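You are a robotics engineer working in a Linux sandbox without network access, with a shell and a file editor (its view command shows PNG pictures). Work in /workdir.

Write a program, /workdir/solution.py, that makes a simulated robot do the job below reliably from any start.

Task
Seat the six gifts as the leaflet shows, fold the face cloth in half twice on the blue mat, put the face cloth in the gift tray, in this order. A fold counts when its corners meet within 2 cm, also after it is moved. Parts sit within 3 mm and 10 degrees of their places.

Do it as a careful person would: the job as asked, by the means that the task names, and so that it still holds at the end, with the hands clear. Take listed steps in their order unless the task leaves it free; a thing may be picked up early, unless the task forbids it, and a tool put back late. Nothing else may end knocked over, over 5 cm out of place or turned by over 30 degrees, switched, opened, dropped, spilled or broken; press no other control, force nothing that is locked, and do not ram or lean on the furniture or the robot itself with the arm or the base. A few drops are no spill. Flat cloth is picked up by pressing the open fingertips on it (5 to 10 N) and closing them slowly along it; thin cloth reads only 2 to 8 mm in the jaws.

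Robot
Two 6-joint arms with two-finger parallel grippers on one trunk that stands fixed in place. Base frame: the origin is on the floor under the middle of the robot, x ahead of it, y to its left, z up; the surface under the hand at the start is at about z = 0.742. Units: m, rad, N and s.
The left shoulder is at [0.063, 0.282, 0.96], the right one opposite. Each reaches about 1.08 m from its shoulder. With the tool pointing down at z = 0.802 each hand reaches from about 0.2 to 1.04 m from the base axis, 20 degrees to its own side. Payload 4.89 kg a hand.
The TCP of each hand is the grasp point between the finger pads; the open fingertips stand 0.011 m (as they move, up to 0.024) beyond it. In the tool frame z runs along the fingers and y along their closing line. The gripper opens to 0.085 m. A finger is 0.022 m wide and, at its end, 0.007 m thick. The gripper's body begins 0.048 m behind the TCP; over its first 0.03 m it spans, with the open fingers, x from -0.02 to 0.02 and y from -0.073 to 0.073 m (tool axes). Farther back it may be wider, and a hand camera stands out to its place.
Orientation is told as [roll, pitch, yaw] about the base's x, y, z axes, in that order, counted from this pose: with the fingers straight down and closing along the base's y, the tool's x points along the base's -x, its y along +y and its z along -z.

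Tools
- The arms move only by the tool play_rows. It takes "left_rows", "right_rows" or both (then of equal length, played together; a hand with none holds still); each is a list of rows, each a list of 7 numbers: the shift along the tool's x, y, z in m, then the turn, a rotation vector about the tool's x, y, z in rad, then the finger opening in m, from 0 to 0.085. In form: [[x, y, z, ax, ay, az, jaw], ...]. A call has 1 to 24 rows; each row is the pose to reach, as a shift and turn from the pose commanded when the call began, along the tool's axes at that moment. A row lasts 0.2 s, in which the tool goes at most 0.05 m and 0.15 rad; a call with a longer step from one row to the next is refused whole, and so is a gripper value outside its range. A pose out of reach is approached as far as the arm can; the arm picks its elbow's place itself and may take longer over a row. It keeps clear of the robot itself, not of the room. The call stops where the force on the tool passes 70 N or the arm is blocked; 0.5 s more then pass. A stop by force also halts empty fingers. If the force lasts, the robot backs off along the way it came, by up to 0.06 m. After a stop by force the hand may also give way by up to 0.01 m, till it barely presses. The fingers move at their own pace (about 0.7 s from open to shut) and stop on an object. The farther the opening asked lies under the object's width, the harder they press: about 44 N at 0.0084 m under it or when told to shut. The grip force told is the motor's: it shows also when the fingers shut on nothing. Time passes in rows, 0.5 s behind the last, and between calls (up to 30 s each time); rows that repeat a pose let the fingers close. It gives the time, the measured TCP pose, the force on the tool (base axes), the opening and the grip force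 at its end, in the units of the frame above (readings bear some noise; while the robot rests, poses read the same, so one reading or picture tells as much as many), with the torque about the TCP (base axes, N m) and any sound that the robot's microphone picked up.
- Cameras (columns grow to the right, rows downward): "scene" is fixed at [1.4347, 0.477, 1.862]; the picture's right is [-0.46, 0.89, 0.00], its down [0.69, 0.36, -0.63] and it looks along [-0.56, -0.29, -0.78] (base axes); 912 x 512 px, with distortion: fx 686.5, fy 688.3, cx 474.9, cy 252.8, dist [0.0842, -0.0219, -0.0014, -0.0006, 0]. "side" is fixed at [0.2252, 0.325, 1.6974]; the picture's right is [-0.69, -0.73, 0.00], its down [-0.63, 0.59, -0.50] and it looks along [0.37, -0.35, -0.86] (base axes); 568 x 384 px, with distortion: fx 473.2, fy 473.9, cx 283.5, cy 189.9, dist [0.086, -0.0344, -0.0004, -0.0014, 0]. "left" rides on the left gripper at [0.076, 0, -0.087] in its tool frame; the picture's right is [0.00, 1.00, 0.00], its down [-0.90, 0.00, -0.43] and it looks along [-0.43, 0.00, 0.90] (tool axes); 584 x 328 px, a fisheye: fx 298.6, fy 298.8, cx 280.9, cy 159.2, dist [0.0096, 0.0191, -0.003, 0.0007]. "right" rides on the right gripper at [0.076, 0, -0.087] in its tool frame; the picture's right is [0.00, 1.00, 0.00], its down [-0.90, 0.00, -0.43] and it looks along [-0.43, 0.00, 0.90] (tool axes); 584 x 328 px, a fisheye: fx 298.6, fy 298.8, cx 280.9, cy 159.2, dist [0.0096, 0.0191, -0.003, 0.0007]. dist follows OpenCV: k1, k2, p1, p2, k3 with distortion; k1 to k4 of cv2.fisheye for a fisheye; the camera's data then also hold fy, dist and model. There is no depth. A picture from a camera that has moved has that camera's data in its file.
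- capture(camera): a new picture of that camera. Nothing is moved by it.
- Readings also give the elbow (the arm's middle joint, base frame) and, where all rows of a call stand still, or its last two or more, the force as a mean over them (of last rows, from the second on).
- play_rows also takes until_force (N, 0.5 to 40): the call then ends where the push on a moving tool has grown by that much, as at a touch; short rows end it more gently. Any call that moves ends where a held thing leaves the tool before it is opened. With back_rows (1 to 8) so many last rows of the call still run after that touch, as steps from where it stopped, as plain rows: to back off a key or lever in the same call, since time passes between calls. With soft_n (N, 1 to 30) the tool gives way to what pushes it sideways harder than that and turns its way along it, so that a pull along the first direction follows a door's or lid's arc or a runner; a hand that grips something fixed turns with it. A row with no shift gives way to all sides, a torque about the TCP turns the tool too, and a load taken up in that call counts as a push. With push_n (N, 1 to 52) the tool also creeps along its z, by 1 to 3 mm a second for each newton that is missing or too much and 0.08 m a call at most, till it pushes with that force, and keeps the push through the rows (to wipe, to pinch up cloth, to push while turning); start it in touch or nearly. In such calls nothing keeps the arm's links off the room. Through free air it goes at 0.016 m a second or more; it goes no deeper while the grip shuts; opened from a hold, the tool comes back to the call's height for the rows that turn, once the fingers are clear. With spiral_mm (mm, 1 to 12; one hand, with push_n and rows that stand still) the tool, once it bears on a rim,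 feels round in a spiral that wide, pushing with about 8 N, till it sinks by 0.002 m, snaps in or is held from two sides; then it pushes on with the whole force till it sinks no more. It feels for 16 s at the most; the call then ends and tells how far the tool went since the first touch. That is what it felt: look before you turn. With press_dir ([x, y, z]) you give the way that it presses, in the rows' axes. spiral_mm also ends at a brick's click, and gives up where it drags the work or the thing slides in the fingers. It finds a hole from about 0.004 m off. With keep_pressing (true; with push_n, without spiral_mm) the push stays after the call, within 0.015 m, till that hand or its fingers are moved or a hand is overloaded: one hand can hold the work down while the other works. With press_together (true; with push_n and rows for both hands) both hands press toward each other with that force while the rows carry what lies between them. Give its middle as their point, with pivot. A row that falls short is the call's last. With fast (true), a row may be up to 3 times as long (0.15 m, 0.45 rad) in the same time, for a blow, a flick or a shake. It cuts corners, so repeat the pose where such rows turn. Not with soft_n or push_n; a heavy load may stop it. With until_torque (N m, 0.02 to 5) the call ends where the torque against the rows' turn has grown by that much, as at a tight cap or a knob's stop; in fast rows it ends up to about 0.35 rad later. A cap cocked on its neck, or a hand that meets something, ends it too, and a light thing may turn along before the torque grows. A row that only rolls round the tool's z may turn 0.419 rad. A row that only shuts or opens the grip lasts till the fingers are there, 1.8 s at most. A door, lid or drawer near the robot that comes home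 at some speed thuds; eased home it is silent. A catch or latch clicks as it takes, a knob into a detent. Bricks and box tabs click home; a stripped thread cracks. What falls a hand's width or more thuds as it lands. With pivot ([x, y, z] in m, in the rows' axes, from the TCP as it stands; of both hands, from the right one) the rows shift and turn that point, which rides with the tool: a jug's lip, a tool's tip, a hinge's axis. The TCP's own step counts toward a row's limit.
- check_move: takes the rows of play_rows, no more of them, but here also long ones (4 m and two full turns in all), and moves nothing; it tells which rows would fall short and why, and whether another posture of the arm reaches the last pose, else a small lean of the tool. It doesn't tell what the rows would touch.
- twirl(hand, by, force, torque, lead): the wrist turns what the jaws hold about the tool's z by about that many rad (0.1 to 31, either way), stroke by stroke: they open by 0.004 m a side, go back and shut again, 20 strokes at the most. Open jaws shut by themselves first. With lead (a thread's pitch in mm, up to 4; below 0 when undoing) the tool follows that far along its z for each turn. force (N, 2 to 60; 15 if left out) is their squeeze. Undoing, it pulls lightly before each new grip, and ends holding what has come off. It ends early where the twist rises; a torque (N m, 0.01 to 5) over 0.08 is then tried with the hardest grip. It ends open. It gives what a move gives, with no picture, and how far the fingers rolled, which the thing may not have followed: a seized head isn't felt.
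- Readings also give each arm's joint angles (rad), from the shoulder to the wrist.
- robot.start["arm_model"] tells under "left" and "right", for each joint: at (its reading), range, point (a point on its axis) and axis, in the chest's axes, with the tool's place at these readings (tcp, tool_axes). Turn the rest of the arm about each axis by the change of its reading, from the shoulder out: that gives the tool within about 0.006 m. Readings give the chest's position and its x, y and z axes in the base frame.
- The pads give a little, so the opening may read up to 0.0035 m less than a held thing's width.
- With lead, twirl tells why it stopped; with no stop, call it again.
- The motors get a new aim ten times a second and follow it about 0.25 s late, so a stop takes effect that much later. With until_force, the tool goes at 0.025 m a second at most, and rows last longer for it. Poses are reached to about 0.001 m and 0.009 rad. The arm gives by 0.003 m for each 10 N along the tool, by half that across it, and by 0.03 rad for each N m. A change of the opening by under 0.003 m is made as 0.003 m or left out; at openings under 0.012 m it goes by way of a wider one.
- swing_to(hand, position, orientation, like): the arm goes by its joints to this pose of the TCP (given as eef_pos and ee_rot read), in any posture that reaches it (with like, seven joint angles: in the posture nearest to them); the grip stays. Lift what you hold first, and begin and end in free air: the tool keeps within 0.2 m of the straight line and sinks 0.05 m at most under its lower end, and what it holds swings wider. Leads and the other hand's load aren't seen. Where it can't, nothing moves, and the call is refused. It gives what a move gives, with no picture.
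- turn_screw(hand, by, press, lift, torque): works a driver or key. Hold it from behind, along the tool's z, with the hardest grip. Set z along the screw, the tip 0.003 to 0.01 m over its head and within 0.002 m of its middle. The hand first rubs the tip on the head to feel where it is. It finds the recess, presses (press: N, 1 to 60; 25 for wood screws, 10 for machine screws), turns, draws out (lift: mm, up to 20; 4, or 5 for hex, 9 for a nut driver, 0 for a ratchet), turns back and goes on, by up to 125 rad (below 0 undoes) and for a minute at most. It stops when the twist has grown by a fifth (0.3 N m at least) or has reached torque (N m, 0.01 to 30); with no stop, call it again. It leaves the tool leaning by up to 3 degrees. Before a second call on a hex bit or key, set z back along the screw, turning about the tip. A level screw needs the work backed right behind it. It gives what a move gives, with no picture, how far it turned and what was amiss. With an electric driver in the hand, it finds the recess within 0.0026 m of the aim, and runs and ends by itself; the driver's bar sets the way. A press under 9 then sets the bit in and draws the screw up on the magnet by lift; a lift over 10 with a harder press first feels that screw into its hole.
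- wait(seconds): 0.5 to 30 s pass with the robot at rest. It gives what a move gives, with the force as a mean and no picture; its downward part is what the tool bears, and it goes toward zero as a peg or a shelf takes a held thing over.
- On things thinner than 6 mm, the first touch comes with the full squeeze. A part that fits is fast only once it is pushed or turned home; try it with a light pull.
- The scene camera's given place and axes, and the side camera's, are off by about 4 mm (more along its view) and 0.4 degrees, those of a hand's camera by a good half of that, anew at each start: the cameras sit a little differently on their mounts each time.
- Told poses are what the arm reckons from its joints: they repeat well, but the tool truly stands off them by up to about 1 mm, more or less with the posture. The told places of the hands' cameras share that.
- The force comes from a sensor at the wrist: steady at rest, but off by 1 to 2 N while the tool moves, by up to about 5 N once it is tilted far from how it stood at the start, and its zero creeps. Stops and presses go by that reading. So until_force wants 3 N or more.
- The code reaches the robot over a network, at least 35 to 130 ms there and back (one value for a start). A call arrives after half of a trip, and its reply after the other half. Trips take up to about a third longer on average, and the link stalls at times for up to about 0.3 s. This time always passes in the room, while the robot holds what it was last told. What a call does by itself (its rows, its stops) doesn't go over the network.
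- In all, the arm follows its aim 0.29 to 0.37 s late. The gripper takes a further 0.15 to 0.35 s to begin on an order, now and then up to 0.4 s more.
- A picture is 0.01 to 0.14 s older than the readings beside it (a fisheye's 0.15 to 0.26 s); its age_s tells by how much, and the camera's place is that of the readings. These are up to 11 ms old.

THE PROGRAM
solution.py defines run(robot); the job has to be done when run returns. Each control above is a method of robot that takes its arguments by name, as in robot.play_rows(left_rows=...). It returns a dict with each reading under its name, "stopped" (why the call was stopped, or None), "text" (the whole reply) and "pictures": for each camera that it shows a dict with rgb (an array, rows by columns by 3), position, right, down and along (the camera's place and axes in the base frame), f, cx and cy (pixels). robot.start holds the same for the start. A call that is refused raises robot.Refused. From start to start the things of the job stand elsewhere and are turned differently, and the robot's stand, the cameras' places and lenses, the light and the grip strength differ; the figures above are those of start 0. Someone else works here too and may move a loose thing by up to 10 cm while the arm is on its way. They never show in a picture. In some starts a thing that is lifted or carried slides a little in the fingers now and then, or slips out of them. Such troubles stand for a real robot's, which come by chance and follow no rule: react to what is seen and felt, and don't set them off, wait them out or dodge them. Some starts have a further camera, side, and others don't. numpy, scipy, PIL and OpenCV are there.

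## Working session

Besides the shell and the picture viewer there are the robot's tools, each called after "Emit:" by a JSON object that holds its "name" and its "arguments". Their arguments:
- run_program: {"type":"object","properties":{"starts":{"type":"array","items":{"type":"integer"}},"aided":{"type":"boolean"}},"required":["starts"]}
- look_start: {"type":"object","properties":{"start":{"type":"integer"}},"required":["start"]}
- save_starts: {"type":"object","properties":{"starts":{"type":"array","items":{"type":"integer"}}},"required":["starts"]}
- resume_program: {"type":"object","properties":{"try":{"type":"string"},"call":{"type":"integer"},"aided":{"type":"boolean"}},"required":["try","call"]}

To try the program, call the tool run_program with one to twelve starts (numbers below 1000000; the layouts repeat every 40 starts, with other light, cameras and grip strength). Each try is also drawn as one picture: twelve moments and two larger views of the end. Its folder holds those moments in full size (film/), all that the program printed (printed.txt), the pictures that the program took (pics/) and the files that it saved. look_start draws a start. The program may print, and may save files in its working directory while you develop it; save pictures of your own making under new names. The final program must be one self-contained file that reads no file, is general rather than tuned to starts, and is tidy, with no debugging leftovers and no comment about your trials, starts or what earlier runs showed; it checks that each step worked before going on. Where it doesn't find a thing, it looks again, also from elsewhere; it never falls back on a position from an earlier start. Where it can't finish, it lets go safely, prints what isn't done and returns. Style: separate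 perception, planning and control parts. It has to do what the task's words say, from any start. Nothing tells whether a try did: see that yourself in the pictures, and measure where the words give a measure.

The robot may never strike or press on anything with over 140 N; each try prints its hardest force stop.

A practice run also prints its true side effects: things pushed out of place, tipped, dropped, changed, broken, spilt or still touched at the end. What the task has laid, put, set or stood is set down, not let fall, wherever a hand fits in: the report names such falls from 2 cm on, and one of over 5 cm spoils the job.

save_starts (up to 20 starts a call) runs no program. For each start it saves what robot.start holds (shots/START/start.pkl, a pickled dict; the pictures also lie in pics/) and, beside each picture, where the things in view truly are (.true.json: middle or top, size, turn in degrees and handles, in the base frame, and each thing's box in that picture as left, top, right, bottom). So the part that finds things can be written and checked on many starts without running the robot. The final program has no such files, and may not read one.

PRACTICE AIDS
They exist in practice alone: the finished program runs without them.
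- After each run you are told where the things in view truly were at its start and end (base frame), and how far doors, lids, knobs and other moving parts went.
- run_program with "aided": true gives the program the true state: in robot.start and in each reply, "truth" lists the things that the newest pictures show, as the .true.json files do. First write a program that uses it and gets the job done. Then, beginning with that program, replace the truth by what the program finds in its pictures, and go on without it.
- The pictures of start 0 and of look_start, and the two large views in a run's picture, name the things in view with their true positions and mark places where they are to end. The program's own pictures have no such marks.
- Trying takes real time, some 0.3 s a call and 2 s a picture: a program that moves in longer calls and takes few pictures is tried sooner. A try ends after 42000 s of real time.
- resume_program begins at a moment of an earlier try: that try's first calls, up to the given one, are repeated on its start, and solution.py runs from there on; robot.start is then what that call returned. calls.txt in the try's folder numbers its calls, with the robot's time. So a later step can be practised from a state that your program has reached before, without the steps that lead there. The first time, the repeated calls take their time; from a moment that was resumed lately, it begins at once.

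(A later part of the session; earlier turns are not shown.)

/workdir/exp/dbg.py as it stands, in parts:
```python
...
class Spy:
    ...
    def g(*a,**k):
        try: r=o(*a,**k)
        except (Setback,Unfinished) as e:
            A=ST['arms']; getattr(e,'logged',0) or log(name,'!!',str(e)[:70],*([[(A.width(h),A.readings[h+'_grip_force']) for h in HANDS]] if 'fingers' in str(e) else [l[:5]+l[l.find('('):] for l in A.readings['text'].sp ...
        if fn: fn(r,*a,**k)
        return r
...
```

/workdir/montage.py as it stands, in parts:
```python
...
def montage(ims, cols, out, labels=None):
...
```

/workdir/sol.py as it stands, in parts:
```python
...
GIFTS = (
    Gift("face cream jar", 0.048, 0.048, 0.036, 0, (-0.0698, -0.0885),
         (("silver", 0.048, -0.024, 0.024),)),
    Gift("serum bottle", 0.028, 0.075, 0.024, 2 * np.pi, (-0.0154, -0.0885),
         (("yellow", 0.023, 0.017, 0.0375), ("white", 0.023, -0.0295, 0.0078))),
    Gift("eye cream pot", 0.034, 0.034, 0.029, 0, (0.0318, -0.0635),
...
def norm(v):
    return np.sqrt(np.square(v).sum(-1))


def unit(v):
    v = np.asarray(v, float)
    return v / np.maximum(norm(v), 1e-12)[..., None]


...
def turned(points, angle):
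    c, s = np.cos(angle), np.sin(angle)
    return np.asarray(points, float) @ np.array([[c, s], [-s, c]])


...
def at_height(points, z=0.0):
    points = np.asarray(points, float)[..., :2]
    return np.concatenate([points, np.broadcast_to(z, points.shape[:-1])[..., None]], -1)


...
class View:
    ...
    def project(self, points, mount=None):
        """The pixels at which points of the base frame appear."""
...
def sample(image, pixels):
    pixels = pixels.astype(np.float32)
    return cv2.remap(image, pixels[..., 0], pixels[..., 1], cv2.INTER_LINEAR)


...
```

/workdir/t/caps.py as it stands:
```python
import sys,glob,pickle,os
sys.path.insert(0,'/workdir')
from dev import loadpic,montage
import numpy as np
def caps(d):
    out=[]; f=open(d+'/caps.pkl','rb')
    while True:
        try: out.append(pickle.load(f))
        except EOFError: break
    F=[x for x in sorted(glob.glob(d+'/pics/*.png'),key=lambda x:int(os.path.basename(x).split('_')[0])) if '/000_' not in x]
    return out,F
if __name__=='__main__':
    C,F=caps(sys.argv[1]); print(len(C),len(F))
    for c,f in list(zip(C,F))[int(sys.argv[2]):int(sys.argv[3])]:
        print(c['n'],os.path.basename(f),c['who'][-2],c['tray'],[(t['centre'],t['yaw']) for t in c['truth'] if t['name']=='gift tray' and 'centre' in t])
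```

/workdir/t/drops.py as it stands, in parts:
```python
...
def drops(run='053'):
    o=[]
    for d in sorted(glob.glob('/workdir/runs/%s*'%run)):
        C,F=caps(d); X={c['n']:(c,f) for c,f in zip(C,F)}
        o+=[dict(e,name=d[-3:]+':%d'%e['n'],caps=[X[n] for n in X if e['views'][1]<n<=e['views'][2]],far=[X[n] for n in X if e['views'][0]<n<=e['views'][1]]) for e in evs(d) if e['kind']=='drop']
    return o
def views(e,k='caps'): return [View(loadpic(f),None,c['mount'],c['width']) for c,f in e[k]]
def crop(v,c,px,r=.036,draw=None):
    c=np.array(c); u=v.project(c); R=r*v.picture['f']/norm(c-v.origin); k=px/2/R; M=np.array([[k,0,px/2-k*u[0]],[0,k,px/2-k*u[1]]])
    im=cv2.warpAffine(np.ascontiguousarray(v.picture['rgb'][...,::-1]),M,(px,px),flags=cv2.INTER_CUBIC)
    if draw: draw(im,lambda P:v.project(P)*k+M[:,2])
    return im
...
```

```bash
cd /workdir && cat cl.py && python cl.py 054
```

```text
"""compact cloth log: python cl.py RUN"""
import sys,glob,re
for d in sorted(glob.glob('runs/%s*'%sys.argv[1])):
    o=''; on=len(sys.argv)>2
    for l in open(d+'/log.txt'):
        if not l.startswith('['): continue
        n=l[1:].split()[0]; t=re.sub(r'\s+',' ',l[l.index(']')+1:]).strip().replace('[ ','[')
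        on=on or t.startswith('cloth')
        if not on: continue
        if t.startswith('cloth area'): o+=' '+t.split()[2][1:] if t.split()[2][0]=='0' else ' 1.'
        elif t.startswith(('pinch','grope','scoop')) and '!!' not in t: o+=t[0]*t.count('tilt')
        elif t.startswith('uneven'): o+='u%.0f'%float(t.split()[1])
        elif t.startswith('ORDER'): o+='\n  [%s] sl %s'%(n,t.split('slant ')[1])
        elif t.startswith('F1'): o+=' F1'+'ms'[int(t.split()[2])]+t[t.index('['):t.index(']')+1]
        elif t.startswith('nudge'): o+=' n'+('X' if 'inf' in t else '')
        elif t.startswith(('F2','END')): o+='\n    [%s] '%n+t[:t.index('top err')]+'S'+t.split()[-1]+(t[t.index(' top err'):t.index('SPREAD')] if max(abs(int(x)) for x in re.findall(r'-?\d+',t[t.index('top err'):t.index('SPREAD')]))>5 else '')
        elif '!!' in t: o+=' <%s %s>'%(n,'slip' if 'left the tool' in t else t.split('!!')[1].strip()[:48])
        elif t.startswith('DONE'): o+='\n  '+t[:16]+t[-7:]+'\n  '
        elif t.startswith(('SOUND','real','FINAL')): o+=' '+t[:150]
    print(d[-3:]+':',o)
325:  .25p .48p .47p .42p .32p .51g .48pp .50pg .47g .45pg <267 stopped in row 11 (left hand): the arm was block> <268 a move was refused: row 1 steps farther than a r> .30p .44p .63pg .89gg 1.u6
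  [340] sl 0.15 0.15ss .52 F1m[24 1] n F1m[17 2] F1s[10 -3]s .27
    [386] F2 u [0 10 11 -3] v [0 -4 -6 -4] z [3 11 17 29] S13.9s .24 <401 a fold went wrong> .25p .30p .33p .34p <452 slip> .26p .45pg <484 slip> .37pg .41g .43g .50g <545 time> real 3327
332:  .24p .53pp 1.u7
  [150] sl 0.15 0.0ss .53 F1m[21 15] n F1m[15 7] F1s[13 5]s .27
    [197] F2 u [0 11 9 -1] v [0 5 5 1] z [3 8 16 25] S12.4 n
    [207] F2 u [0 7 5 -7] v [0 9 10 10] z [3 6 15 23] S14.1 <207 its corners lie 23 mm apart> .28p .29p .38pg .31p .48pp .40pg .73gg 1.u7
  [322] sl 0.15 0.0ss .54 F1m[17 -5] n F1m[13 0] F1s[9 -10] n F1s[12 -5]s .27
    [380] F2 u [0 11 7 0] v [0 -4 -2 -2] z [3 8 14 22] S11.7s .23
    [397] END u [0 5 2 0] v [0 2 5 1] z [7 13 19 26] S5.8
  DONE 0.23 0.784  min 35
   .25p .28p .39p .39pp .49pp .37pp .28p .53pp .95 <520 a hand fell short left (row 1: the arm would mee> .96 <532 a hand fell short left (row 2: the arm would mee> .95u29ss 1.u6
  [555] sl 0.45 0.0ss .52 F1m[17 0] n F1m[8 1] n F1m[7 2] F1s[7 4]s .27
    [612] F2 u [0 7 8 -7] v [0 5 4 5] z [3 9 15 24] S15.5s .26
    [630] END u [0 14 10 -4] v [0 2 7 7] z [7 11 16 24] S19.4 n
    [641] END u [0 13 10 -6] v [0 1 7 10] z [7 13 17 25] S21.2 n <658 a corner of the face cloth could not be measured> <660 time> real 3816
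341:  .24p .52pp .69pp .93u27ss 1.u6
  [173] sl 0.15 0.15ss .55 F1m[17 19] n F1m[12 8] F1s[12 1]s .28
    [222] F2 u [0 11 10 -4] v [0 2 2 -4] z [5 11 17 25] S15.8s .25
    [239] END u [0 11 13 -2] v [0 0 -2 -3] z [7 11 16 27] S15.0
  DONE 0.25 0.779  min 18
   .27p .61pg .95u22 <281 the fingers did not get the face cloth [(0.0491,> .94g .51pp .95gg .79gg .84gg .81gg .86gg 1.u6
  [409] sl 1.35 0.15ss .53 F1m[7 -4] F1s[1 -5] n F1s[11 -4]s .27
    [455] F2 u [0 9 -3 -8] v [0 -4 2 3] z [3 5 14 25] S18.4 n
    [466] F2 u [0 10 2 -2] v [0 -4 -3 -3] z [3 5 14 26] S12.0s .25
    [482] END u [0 12 16 13] v [0 -4 -3 -2] z [10 10 23 29] S16.1
  DONE 0.24 0.786  min 44
   real 2643
342:  .24p .45p .55p .66p .54pp .52pg .77gg .90gg 1.u14ss 1.u4
  [254] sl 0.6 0.6ss .54 F1m[18 7] F1s[10 0]s .26
    [290] F2 u [0 10 6 -4] v [0 0 2 -3] z [3 9 16 23] S14.1s .24
    [308] END u [0 1 -5 -11] v [0 6 12 10] z [7 21 35 41] S15.0 top err [-19 1] outer err [-11 -12]  n
    [319] END u [0 5 0 -9] v [0 1 9 8] z [7 13 18 24] S15.7
  DONE 0.25 0.781  min 29
   .27p .30p .42p .41pp .51pg .61g .42g .39pp .57pg .96u28g .50pp .50pg .47p <521 time> real 3406
345:  .24p .53pp .42p .45pg .49pg .49g .59pp .99u16ss 1.u5
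  [296] sl 0.75 0.3ss .53 F1m[17 8] n F1m[10 1] F1s[8 2] <331 no hand reaches the face cloth> .53pp .68pg .97u16ss 1.u6
  [388] sl 0.75 0.3ss .52 F1m[11 -1] n F1m[10 0] F1s[3 6] n F1s[12 -1]s .27
    [445] F2 u [0 11 1 -27] v [0 -1 -1 -9] z [4 9 19 22] S38.8 top err [30 9] outer err [0 1] s .27
    [462] END u [0 1 -4 -46] v [0 7 8 22] z [7 12 25 26] S51.0 top err [42 -12] outer err [9 16]  n
    [472] END u [0 1 -6 -49] v [0 7 7 19] z [7 13 24 25] S52.2 top err [2 1] outer err [-14 11]  n
    [482] END u [0 3 -3 -45] v [0 8 9 28] z [7 13 24 29] S53.3 top err [47 -18] outer err [8 4]  n
    [492] END u [0 3 -3 -44] v [0 8 9 28] z [7 13 24 29] S52.3 top err [46 -19] outer err [9 4]  <492 its corners lie 25 mm apart> .29p .39p .45p .49p .57pp .57p .51pp .37pp .40p .41g <633 time> real 3306
351:  .26p .50pp .62pp 1.u6
  [166] sl 0.0 0.0ss .54 F1m[8 -2] F1s[10 -4]s .28
    [206] F2 u [0 10 17 2] v [0 -6 1 3] z [3 6 11 28] S17.0 n
    [216] F2 u [0 8 11 -5] v [0 -8 -5 -5] z [3 7 12 27] S16.1s .25
    [234] END u [0 8 11 -2] v [0 -1 2 0] z [7 10 16 30] S13.2
  DONE 0.25 0.781  min 17
   .27p .22p <263 slip> .25p .46pp .53pp .55pp .69pp .92gg .88gg 1.u9ss 1.u6
  [404] sl 0.0 0.0ss .54 F1m[11 2] F1s[13 -2]s .28
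    [442] F2 u [0 13 14 1] v [0 -3 -4 -4] z [4 9 14 22] S14.8s .25
    [460] END u [0 8 6 -4] v [0 5 8 9] z [8 14 20 31] S13.0
  DONE 0.25 0.779  min 43
   real 2596
```

```bash
cd /workdir && grep -n -E "honey|GIFTS|tray lost" runs/054_start345/log.txt | head -30; grep -E "^\[(39[0-9]|40[0-5]) " runs/054_start325/log.txt | cut -c1-220; grep -E "^\[(26[0-9]) " runs/054_start325/log.txt | cut -c1-260;  cat t/show.py; cat src/25_see_cloth.py
```

```text
17:[91 t208] honey soap right [0.   0.2  0.   0.02]  err [-0.2 -1.5] 0deg foot 0.742 tilt 0
19:[99 t219] honey soap right [0.   0.2  0.   0.02]  err [-0.4 -1.3] -0deg foot 0.742 tilt 0
21:[107 t230] honey soap right [0.   0.2  0.   0.02]  err [-0.3 -1.6] -0deg foot 0.742 tilt 0
23:[115 t240] honey soap right [0.   0.2  0.   0.02]  err [-0.4 -1.4] 0deg foot 0.742 tilt 0
25:[123 t251] honey soap right [0.   0.2  0.   0.02]  err [-0.3 -1.4] -0deg foot 0.742 tilt 0
27:[131 t262] honey soap right [0.   0.2  0.   0.02]  err [-0.4 -1.3] -0deg foot 0.742 tilt 0
29:[139 t272] honey soap right [0.   0.2  0.   0.02]  err [-0.4 -1.7] -0deg foot 0.742 tilt 0
31:[143 t278] GIFTS FAILED the honey soap is not seated (a hand fell short)
32:[147 t283] honey soap right [0.   0.2  0.   0.02]  err [-0.3 -1.7] -0deg foot 0.742 tilt 0
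38:[169 t346] tray lost
62:[263 t590] tray lost
77:[316 t736] tray lost
104:[408 t972] tray lost
135:[513 t1182] tray lost
[390 t952]    aim [('l', 3, 14)]
[393 t962]    scoop [('l', 9.2, 25, 'tilt 0.00')]
[401 t985] cloth area 0.24 true 0.23 sides [ 9 12 12 26] diag [19 22] cand 
[401 t985] find_folded !! a fold went wrong
[405 t1009] cloth area 0.25 true 0.23 sides [ 9 12 12 26] diag [19 22] cand 
[262 t641]    pinch [('r', 4.3, 24, 'tilt 0.45')]
[265 t649]    grope [('l', 5.9, 18, 'tilt 0.00')]
[267 t657] STOP stopped in row 11 (left hand): the arm was blocked (arm near the other arm); the commanded pose is now the measured one
[267 t657] play !! stopped in row 11 (left hand): the arm was blocked (arm near the other
[268 t658] play !! a move was refused: row 1 steps farther than a row can; nothing moved
"""python t/show.py W run_start:n,n,.. ...  -> the last capture at or before each call"""
import sys; sys.path.insert(0,'/workdir/t')
from caps import *; import cv2
W=int(sys.argv[1]); ims=[];names=[]
for a in sys.argv[2:]:
    d,ns=a.split(':'); r,s=d.split('_'); C,F=caps('runs/%s_start%s'%(r,s))
    for n in map(int,ns.split(',')):
        c,f=[(c,f) for c,f in zip(C,F) if c['n']<=n][-1]; ims.append(cv2.resize(cv2.imread(f),(W,W*328//584),interpolation=cv2.INTER_AREA)); names.append('%s:%d'%(s,c['n']))
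montage(ims,min(len(ims),1760//W),'v/m0.png',names)
# A corner: where it is, the heading of its bisector, half its angle, how likely it is one of the
# cloth's own, and whether it is a right angle that may lie on other layers.
Corner = namedtuple("Corner", "point inward half likeness upper")
# The cloth's outline, the outline's convex corners, and all corners that may be the cloth's own.
Cloth = namedtuple("Cloth", "outline tips corners")
# At a folded corner: where the outermost hems meet, and where those of the top layer meet.
Hems = namedtuple("Hems", "outer top")


def cloth_outline(view, mat, z=TABLE + 0.004):
    """The cloth's outline, counterclockwise in steps of 1 mm, and whether all of it is in view."""
    chart = Chart(mat, MAT + 0.36, 0.0015)
    layer = chart.draw(view, ("pink", "seen"), z)
    pink = cv2.GaussianBlur(layer["pink"], (0, 0), 1.0) > 0.5
    labels, count = ndimage.label(pink)
    near = box_distance(mat, MAT, chart.points) < 0
    sizes = np.bincount(labels[near & pink], minlength=count + 1) * chart.cell ** 2
    if sizes.max() < 0.001:
        return None, False
    blob = np.uint8(labels == sizes.argmax())
    whole = layer["seen"][cv2.dilate(blob, np.ones((7, 7), np.uint8)) > 0].min() > 0.5
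    contour = max(cv2.findContours(blob, cv2.RETR_EXTERNAL, cv2.CHAIN_APPROX_NONE)[0], key=len)
    ring = ndimage.gaussian_filter1d(chart.place(contour[::-1, 0]), 1.2, axis=0, mode="wrap")
    ring = np.vstack([ring, ring[:1]])
    way = np.concatenate([[0], np.cumsum(norm(np.diff(ring, axis=0)))])
    return np.stack([np.interp(np.arange(0, way[-1], 0.001), way, c) for c in ring.T], 1), whole


def outline_tips(outline):
    """The outline's convex corners, each where the straight bits on its two sides meet."""
    back, ahead = (unit(np.roll(outline, k, 0) - outline) for k in (18, -18))
    angles = np.arctan2((leftward(ahead) * back).sum(1), (ahead * back).sum(1)) % (2 * np.pi)
    found = []
    for k in np.nonzero((angles == ndimage.minimum_filter1d(angles, 31, mode="wrap")) & (angles < 2.3))[0]:
        a, b = (outline[(k + side * np.arange(6, 34)) % len(outline)] for side in (-1, 1))
        ways = [unit(bit[14:].mean(0) - bit[:14].mean(0)) for bit in (a, b)]
        run = np.linalg.lstsq(np.stack([ways[0], -ways[1]], 1), b.mean(0) - a.mean(0), rcond=None)[0][0]
        point = a.mean(0) + run * ways[0]
        angle = np.arccos(np.clip(unit(a[24] - outline[k]) @ unit(b[24] - outline[k]), -1, 1))
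        found.append(Corner(point if norm(outline - point).min() < 0.006 else outline[k],
                            heading(a[24] + b[24] - 2 * outline[k]), angle / 2,
                            np.interp(angle, (1, 2), (0.9, 0.35)), False))
    return found


def top_corners(view, outline, z):
    """Right angles between two straight hems, each of which is brighter than what lies under it."""
    low, high = outline.min(0), outline.max(0)
    chart = Chart((*(low + high) / 2, 0.0), high - low + 0.03, 0.0015)
    pixels = view.project(at_height(chart.points, z))
    shade = cv2.GaussianBlur(sample(view.shade(), pixels), (0, 0), 0.7)
    pink, cells = sample(view.mask("pink"), pixels), chart.cells(chart.points)
    rough = np.maximum(np.tanh(ndimage.gaussian_gradient_magnitude(shade, 1.1) / 0.024) ** 2, 1 - pink)
    ray, inside = box(0.006, 0.055, -0.0008, 0.0008), box(0.008, 0.035, 0.008, 0.035)
    angles, leaving, arriving, smooth = np.radians(np.arange(0, 360, 5)), [], [], []
    for angle in angles:
        inward = leftward(direction(angle))
        under, hem, deep = (sample(shade, cells + k * inward) for k in (-2, 2, 7))
        step = np.maximum(np.tanh((hem - under) / 0.05), 1 - sample(pink, cells - 2 * inward))
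        ramp = (deep - hem) / np.clip(np.abs(hem - under) / 2, 0.03, 0.1)
        edge = np.float32(step * sample(pink, cells + 3 * inward) / (1 + ramp ** 2))
        leaving.append(chart.cover(edge, ray, angle) / area(ray))
        arriving.append(chart.cover(edge, ray, angle + np.pi) / area(ray))
        smooth.append(1 - 0.7 * chart.cover(np.float32(rough), inside, angle) / area(inside))
    second = np.max([np.roll(arriving, 18 + k, 0) * (1 - 0.02 * k * k) for k in range(-3, 4)], 0)
    scores = np.sqrt(np.abs(np.array(leaving) * second)) * smooth
    best = scores.max(0)
    peaks = (best == ndimage.maximum_filter(best, 21)) & (best > 0.68)
    return [Corner(point, angle + np.pi / 4, np.pi / 4, np.interp(score, (0.66, 0.95), (0, 0.9)), True)
            for point, angle, score in zip(chart.points[peaks], angles[scores.argmax(0)[peaks]], best[peaks])]


def describe_cloth(view, outline, z):
    """The cloth's corners can be told only once it lies at least a third open."""
    ends, share = outline_tips(outline), area(outline) / CLOTH ** 2
    if share < 0.33:
        return Cloth(outline, ends, [])
    corners = top_corners(view, outline, z + 0.004)
    for tip in ends:
        same = [k for k, corner in enumerate(corners) if norm(corner.point - tip.point) < 0.012]
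        for k in same:
            corners[k] = corners[k]._replace(likeness=max(corners[k].likeness, tip.likeness), upper=share < 0.7)
        corners += [] if same else [tip._replace(upper=share < 0.6 and tip.half > 0.7)]
    return Cloth(outline, ends, corners)


def open_square(cloth):
    """The four corners, counterclockwise, if the cloth lies open with none turned in; else None."""
    quads = [np.array([tip.point for tip in four]) for four in itertools.combinations(cloth.tips, 4)]
    quad = max(quads, key=area, default=None)
    if quad is None or area(cloth.outline) < 0.9 * CLOTH ** 2:
        return None
    sides, diagonals = norm(quad - np.roll(quad, 1, 0)), norm(quad[:2] - quad[2:])
    return quad if np.abs(sides - CLOTH).max() < 0.025 and np.ptp(diagonals) < 0.05 else None


def unevenness(outline, quad):
    """How far an open cloth is from a smooth square: by its sides, its diagonals or dents in its hems."""
    ends = np.roll(quad, -1, 0)
    dents = ((outline[:, None] - quad) * leftward(unit(ends - quad))).sum(-1).min(1)
    dents -= ndimage.median_filter(dents, 81, mode="wrap")
    return max(CLOTH + 0.004 - norm(ends - quad).min(), np.ptp(norm(quad[:2] - quad[2:])) / 2, 2.5 * dents.max())


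def fitted_quad(outline, expected):
    """The four corners of a folded cloth in the order of those expected, or None if its shape differs."""
    rough = cv2.boxPoints(cv2.minAreaRect(np.float32(outline)))
    rough = rough[norm((expected - expected.mean(0))[:, None] - (rough - rough.mean(0))).argmin(1)]
    lines = []
    for a, b in zip(rough, np.roll(rough, -1, 0)):
        along, across = to_local(np.array([*(a + b) / 2, heading(b - a)]), outline).T
        near = outline[(np.abs(along) < 0.4 * norm(b - a)) & (np.abs(across) < 0.03)]
        if len(near) < 40:
            return None
        line = cv2.fitLine(np.float32(near), cv2.DIST_L1, 0, 1e-4, 1e-3).ravel()
        lines.append([*leftward(line[:2]), -leftward(line[:2]) @ line[2:]])
    crossings = np.cross(np.roll(lines, 1, 0), lines)
    quad = crossings[:, :2] / crossings[:, 2:]
    lengths = [norm(corners[:, None] - corners) for corners in (quad, expected)]
    return quad if np.abs(lengths[0] - lengths[1]).max() < 0.035 else None


def hem_lines(view, image, corner, along, across, runs, depths, least):
    """From outside in, a point and the way of each edge across which an image changes by so much a mm."""
    slopes, steps = np.linspace(-0.35, 0.35, 15), np.arange(*depths, 0.0004)
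    ways = along + slopes[:, None] * across
    middles = corner[:2] + np.mean(runs) * along + steps[:, None] * across
    points = middles + (np.linspace(-0.5, 0.5, 30)[:, None, None] * np.ptp(runs) * ways)[:, :, None]
    values = sample(image, view.project(at_height(points, corner[2])).reshape(-1, len(steps), 2))
    rise = ndimage.gaussian_filter1d(values.reshape(points.shape[:-1]), 1.3, order=1) / 0.4
    rise = np.abs(np.median(rise, 0))
    peaks, _ = find_peaks(rise.max(0), prominence=min(least, 0.6 * rise.max()))
    return [(middles[peak], unit(ways[rise[:, peak].argmax()])) for peak in peaks]


def measure_corner(view, corner, inward):
    """The hems at a corner of the folded cloth, from a view straight above it; or None."""
    sides = direction(inward + np.array([-1, 1]) * np.pi / 4)

    def meeting(image, which, near, *window):
        lines = [hem_lines(view, image, at_height(near, corner[2]), *ways, *window) for ways in (sides, sides[::-1])]
        if not all(lines):
            return near, None
        (a, a_way), (b, b_way) = (found[which] for found in lines)
        return a + a_way * (leftward(b_way) @ (b - a)) / (leftward(b_way) @ a_way), np.array([a, b])

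    pink, shade = cv2.GaussianBlur(view.mask("pink"), (0, 0), 1.0), view.shade()
    rough, hems = meeting(pink, 0, corner, (0.03, 0.06), (-0.025, 0.025), np.inf)
    if hems is None or sample(view.clear, view.project(at_height(hems, corner[2]))[None]).min() < 1:
        return None
    outer, _ = meeting(pink, 0, rough, (0.005, 0.027), (-0.01, 0.01), np.inf)
    edges = shade + 0.3 * pink
    top, _ = meeting(edges, -1, outer, (0.03, 0.055), (-0.01, 0.04), 0.055)
    top, _ = meeting(edges, -1, top, (0.004, 0.024), (-0.01, 0.01), 0.055)
    return Hems(outer, top)


def lies_as_before(view, outline, point):
    """Whether, around a point, a close view shows cloth just where the outline has it."""
    chart = Chart((*point[:2], 0.0), (0.2, 0.2), 0.002)
    layer = chart.draw(view, ("pink", "seen"), TABLE + 0.004)
    inside = cv2.fillPoly(np.zeros(layer["pink"].shape, np.uint8), [np.int32(chart.cells(outline) + 0.5)], 1)
    depth = np.maximum(ndimage.distance_transform_edt(inside), ndimage.distance_transform_edt(1 - inside))
    wrong = (depth * chart.cell > 0.016) & (layer["seen"] > 0.5) & ((layer["pink"] > 0.5) != inside)
    return wrong.sum() * chart.cell ** 2 < 0.0015
```

```bash
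cd /workdir && grep -E "^\[(9[0-9]) " runs/054_start345/log.txt | cut -c1-260; python t/show.py 584 054_325:401 054_332:197,207,630,641,658 054_345:441,445,462
```

```text
[91 t208] honey soap right [0.   0.2  0.   0.02]  err [-0.2 -1.5] 0deg foot 0.742 tilt 0
[92 t210] play !! a hand fell short right(row 2: the arm would meet the other arm; short by 0.026 m and 0.017 rad)
[99 t219] honey soap right [0.   0.2  0.   0.02]  err [-0.4 -1.3] -0deg foot 0.742 tilt 0
```

View /workdir/v/m0.png

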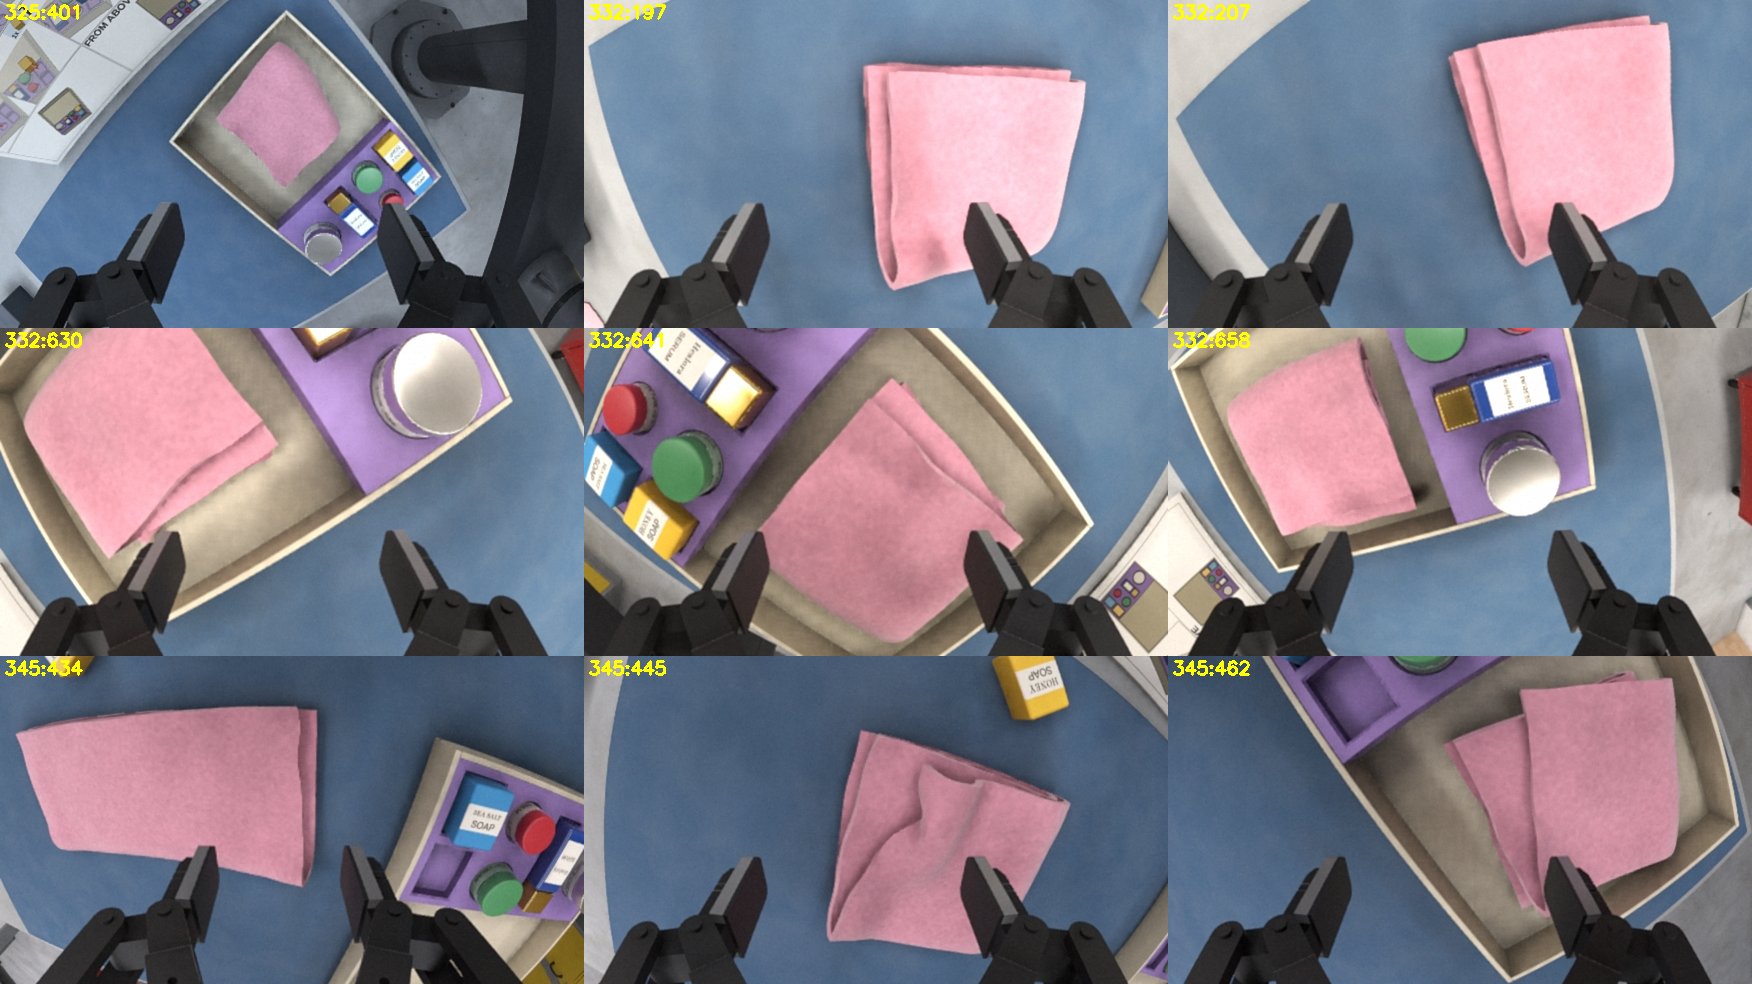

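```bash
cd /workdir
cat > t/d2.py <<'E'
from drops import *
D=sorted(drops(),key=lambda e:e['g']); ims=[];N=[]
for e in D:
    if e['g']==0 or e['name'] in ('276:158','290:37','273:89','281:88','290:84'):
        ims.append(np.hstack([crop(v,e['true']['centre'],210,.046 if e['g']<2 else .032) for v in views(e)])); N.append(e['name'])
montage(ims,2,'v/m0.png',N)
E
python t/d2.py
```

```text
(no output)
```

View /workdir/v/m0.png

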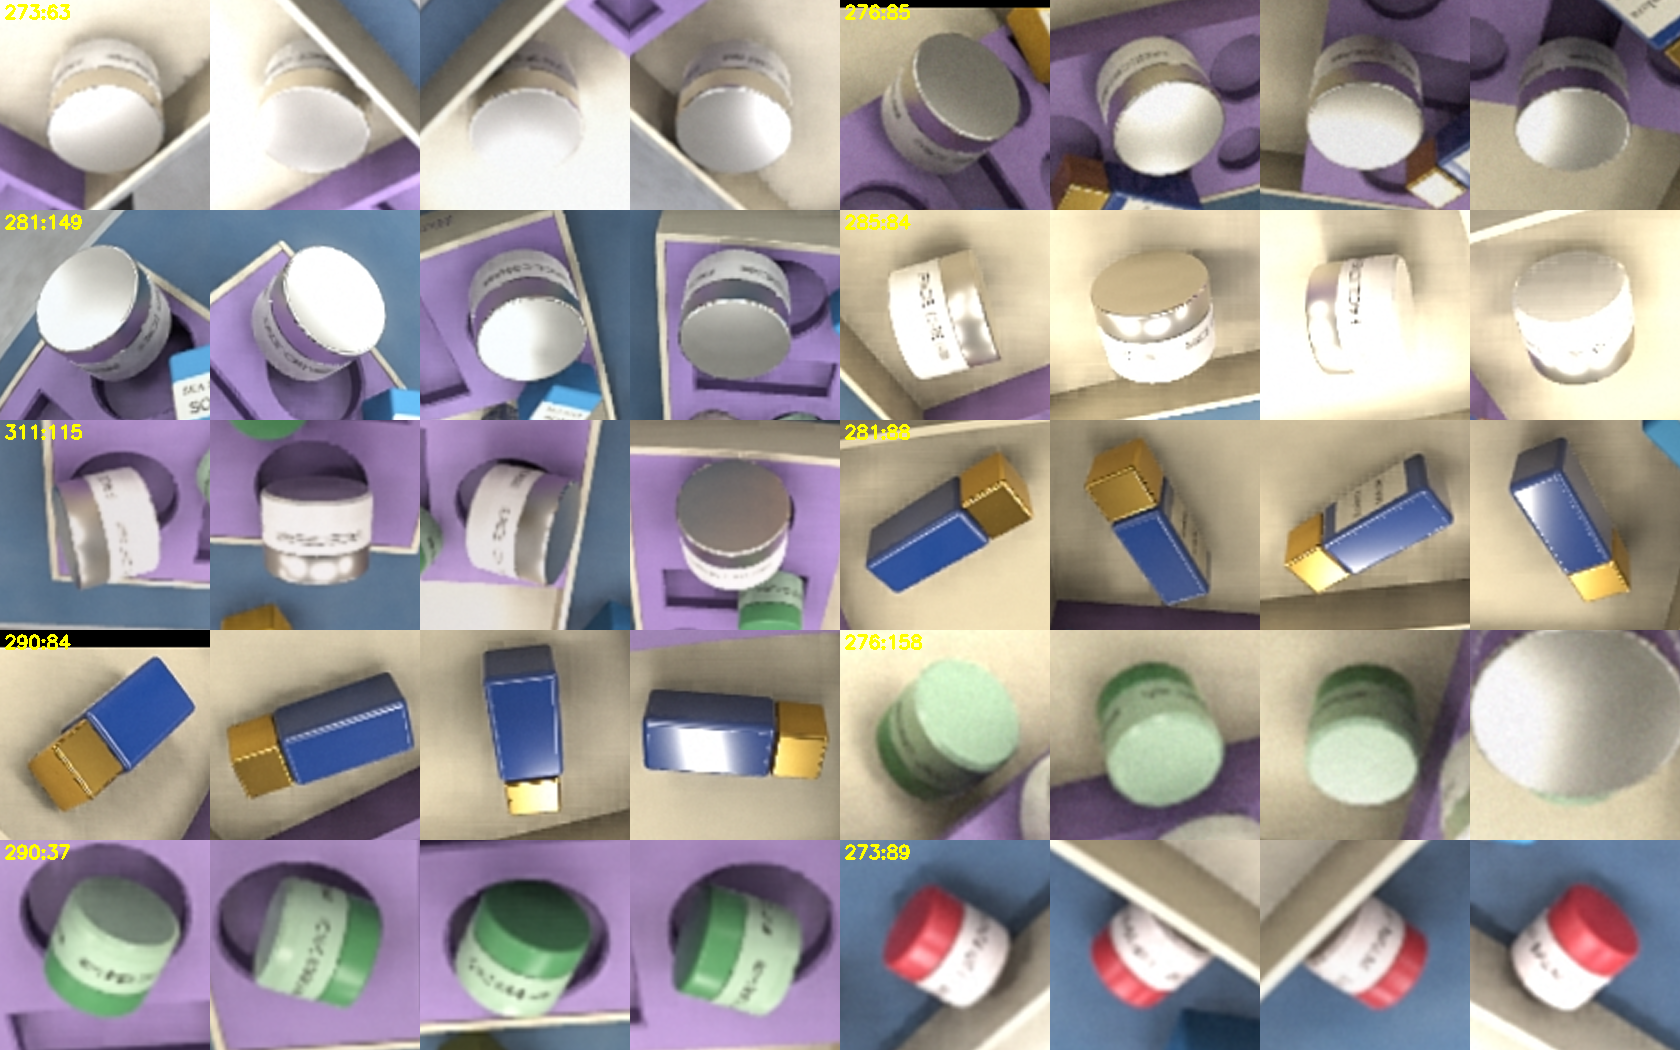

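```bash
cd /workdir && cat > t/d3.py <<'E'
from drops import *
D={e['name']:e for e in drops()}
def show(n,pts):
    e=D[n]; V=views(e); c=np.array(e['true']['centre']); r=.046 if e['g']<2 else .032
    for k,x,y,l in pts:
        v=V[k]; u=v.project(c); R=r*v.picture['f']/norm(c-v.origin); p=u+(np.array([x%210,y%210])-105)*R/105; t=v.tone[int(p[1]),int(p[0])]
        print(n,l,'hue %.0f sat %.2f lev %.2f'%(np.degrees(np.arctan2(t[1],t[0]))%360,np.hypot(*t[:2]),t[2]))
show('281:88',[(0,930,540,'navy top'),(0,910,515,'navy side'),(2,1370,492,'label side'),(1,1135,560,'navy side'),(0,1000,490,'gold')])
show('290:84',[(0,985,710,'navy top'),(1,1180,735,'navy top'),(1,1170,700,'navy side'),(3,1550,705,'navy side'),(3,1500,745,'navy glare')])
show('276:158',[(0,965,715,'mint'),(0,915,745,'mint side'),(0,892,760,'green side'),(1,1150,760,'mint'),(1,1150,672,'green side'),(2,1365,765,'mint'),(2,1365,715,'mint side')])
show('290:37',[(0,130,910,'mint end'),(0,110,955,'mint top'),(0,100,1000,'green top'),(2,535,920,'green end'),(2,530,960,'green top'),(1,290,940,'mint top'),(3,690,935,'green end')])
show('273:89',[(0,985,950,'pink top'),(0,920,925,'red end'),(3,1555,970,'pink top'),(1,1170,915,'pink top')])
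show('311:115',[(0,140,540,'white top'),(1,315,485,'white end'),(3,735,500,'lid'),(0,85,550,'lid side')])
show('285:84',[(0,905,320,'white'),(1,1150,280,'lid'),(3,1575,285,'end'),(0,1020,250,'cream'),(2,1430,320,'cream bright')])
show('273:63',[(0,105,50,'white side'),(0,100,130,'lid'),(0,100,15,'cream')])
show('276:85',[(1,1160,45,'white side'),(0,900,130,'white side'),(0,970,80,'lid')])
for n,e in D.items():
    t=e['true']; c=np.array(t['centre']); g=GIFTS[e['g']]
    if t['tilt']<3 and e['g']>1:
        o=[]
        for v in views(e):
            d=unit((v.origin-c)[:2]); P=np.array([c+at_height(d*g.width/2,-.009),c+at_height(d*g.width/2,.009),c+at_height(turned((0,.012),np.radians(t['yaw'])),g.height/2)]); T=sample(v.tone,v.project(P)[None])[0]
            o.append(' '.join('%.0f/%.2f/%.1f'%(np.degrees(np.arctan2(t[1],t[0]))%360,np.hypot(*t[:2]),t[2]) for t in T))
        print(g.name,' | '.join(o[:3]))
E
python t/d3.py
```

```text
281:88 navy top hue 130 sat 0.88 lev -0.11
281:88 navy side hue 93 sat 0.17 lev -0.10
281:88 label side hue 291 sat 0.15 lev 0.24
281:88 navy side hue 111 sat 0.28 lev 0.10
281:88 gold hue 286 sat 0.75 lev -0.04
290:84 navy top hue 130 sat 0.88 lev -0.18
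290:84 navy top hue 126 sat 0.78 lev -0.22
290:84 navy side hue 104 sat 0.25 lev -0.45
290:84 navy side hue 100 sat 0.22 lev -0.48
290:84 navy glare hue 110 sat 0.32 lev 0.23
276:158 mint hue 227 sat 0.20 lev 0.48
276:158 mint side hue 248 sat 0.25 lev -0.07
276:158 green side hue 236 sat 0.48 lev -0.56
276:158 mint hue 226 sat 0.16 lev 0.42
276:158 green side hue 229 sat 0.58 lev -0.55
276:158 mint hue 224 sat 0.10 lev 0.64
276:158 mint side hue 243 sat 0.25 lev -0.11
290:37 mint end hue 207 sat 0.14 lev 0.02
290:37 mint top hue 224 sat 0.18 lev 0.69
290:37 green top hue 217 sat 0.64 lev 0.21
290:37 green end hue 210 sat 0.50 lev -0.70
290:37 green top hue 218 sat 0.54 lev 0.13
290:37 mint top hue 227 sat 0.19 lev 0.39
290:37 green end hue 160 sat 0.15 lev -0.48
273:89 pink top hue 333 sat 0.09 lev 0.48
273:89 red end hue 11 sat 1.06 lev -0.54
273:89 pink top hue 316 sat 0.07 lev 0.55
273:89 pink top hue 279 sat 0.11 lev 0.60
311:115 white top hue 111 sat 0.01 lev 0.63
311:115 white end hue 60 sat 0.32 lev -0.43
311:115 lid hue 327 sat 0.06 lev -0.02
311:115 lid side hue 297 sat 0.03 lev 0.25
285:84 white hue 110 sat 0.05 lev 0.61
285:84 lid hue 293 sat 0.22 lev 0.09
285:84 end hue 299 sat 0.08 lev 0.42
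285:84 cream hue 293 sat 0.14 lev 0.40
285:84 cream bright hue 272 sat 0.11 lev 0.43
273:63 white side hue 294 sat 0.07 lev 0.47
273:63 lid hue 301 sat 0.05 lev 0.49
273:63 cream hue 291 sat 0.11 lev 0.52
276:85 white side hue 293 sat 0.12 lev 0.57
276:85 white side hue 22 sat 0.07 lev 0.47
276:85 lid hue 309 sat 0.07 lev 0.24
honey soap 151/0.71/-0.4 172/0.45/0.3 177/0.38/0.3 | 105/0.14/-1.0 138/0.33/-0.6 164/0.51/0.3 | 150/0.66/-0.7 159/0.59/0.2 160/0.57/0.2
honey soap 289/0.99/-0.0 283/0.96/0.5 281/0.95/0.6 | 283/1.16/0.0 282/0.94/0.5 282/0.95/0.4 | 284/1.18/-0.4 282/0.92/0.5 281/0.90/0.6
lip balm pot 20/0.15/0.1 6/1.09/-0.5 5/0.96/-0.0 | 359/0.13/0.3 359/1.03/-0.4 7/0.91/0.1 | 356/0.13/-0.3 8/1.07/-0.8 19/0.35/0.2
sea salt soap 157/0.61/-0.2 156/0.65/0.3 156/0.64/0.3 | 144/0.68/-0.7 152/0.54/0.0 156/0.64/0.3 | 149/0.71/-0.3 155/0.62/0.4 155/0.61/0.4
sea salt soap 150/0.69/-0.3 155/0.67/0.1 155/0.65/0.2 | 139/0.60/-0.7 145/0.57/-0.4 156/0.61/0.3 | 150/0.68/-0.5 154/0.55/0.3 154/0.54/0.3
lip balm pot 332/0.09/0.2 8/1.25/-0.5 3/0.76/0.3 | 27/0.03/-0.2 5/0.94/-0.6 5/0.95/-0.0 | 290/0.14/0.5 357/0.89/-1.2 5/0.94/-0.0
```

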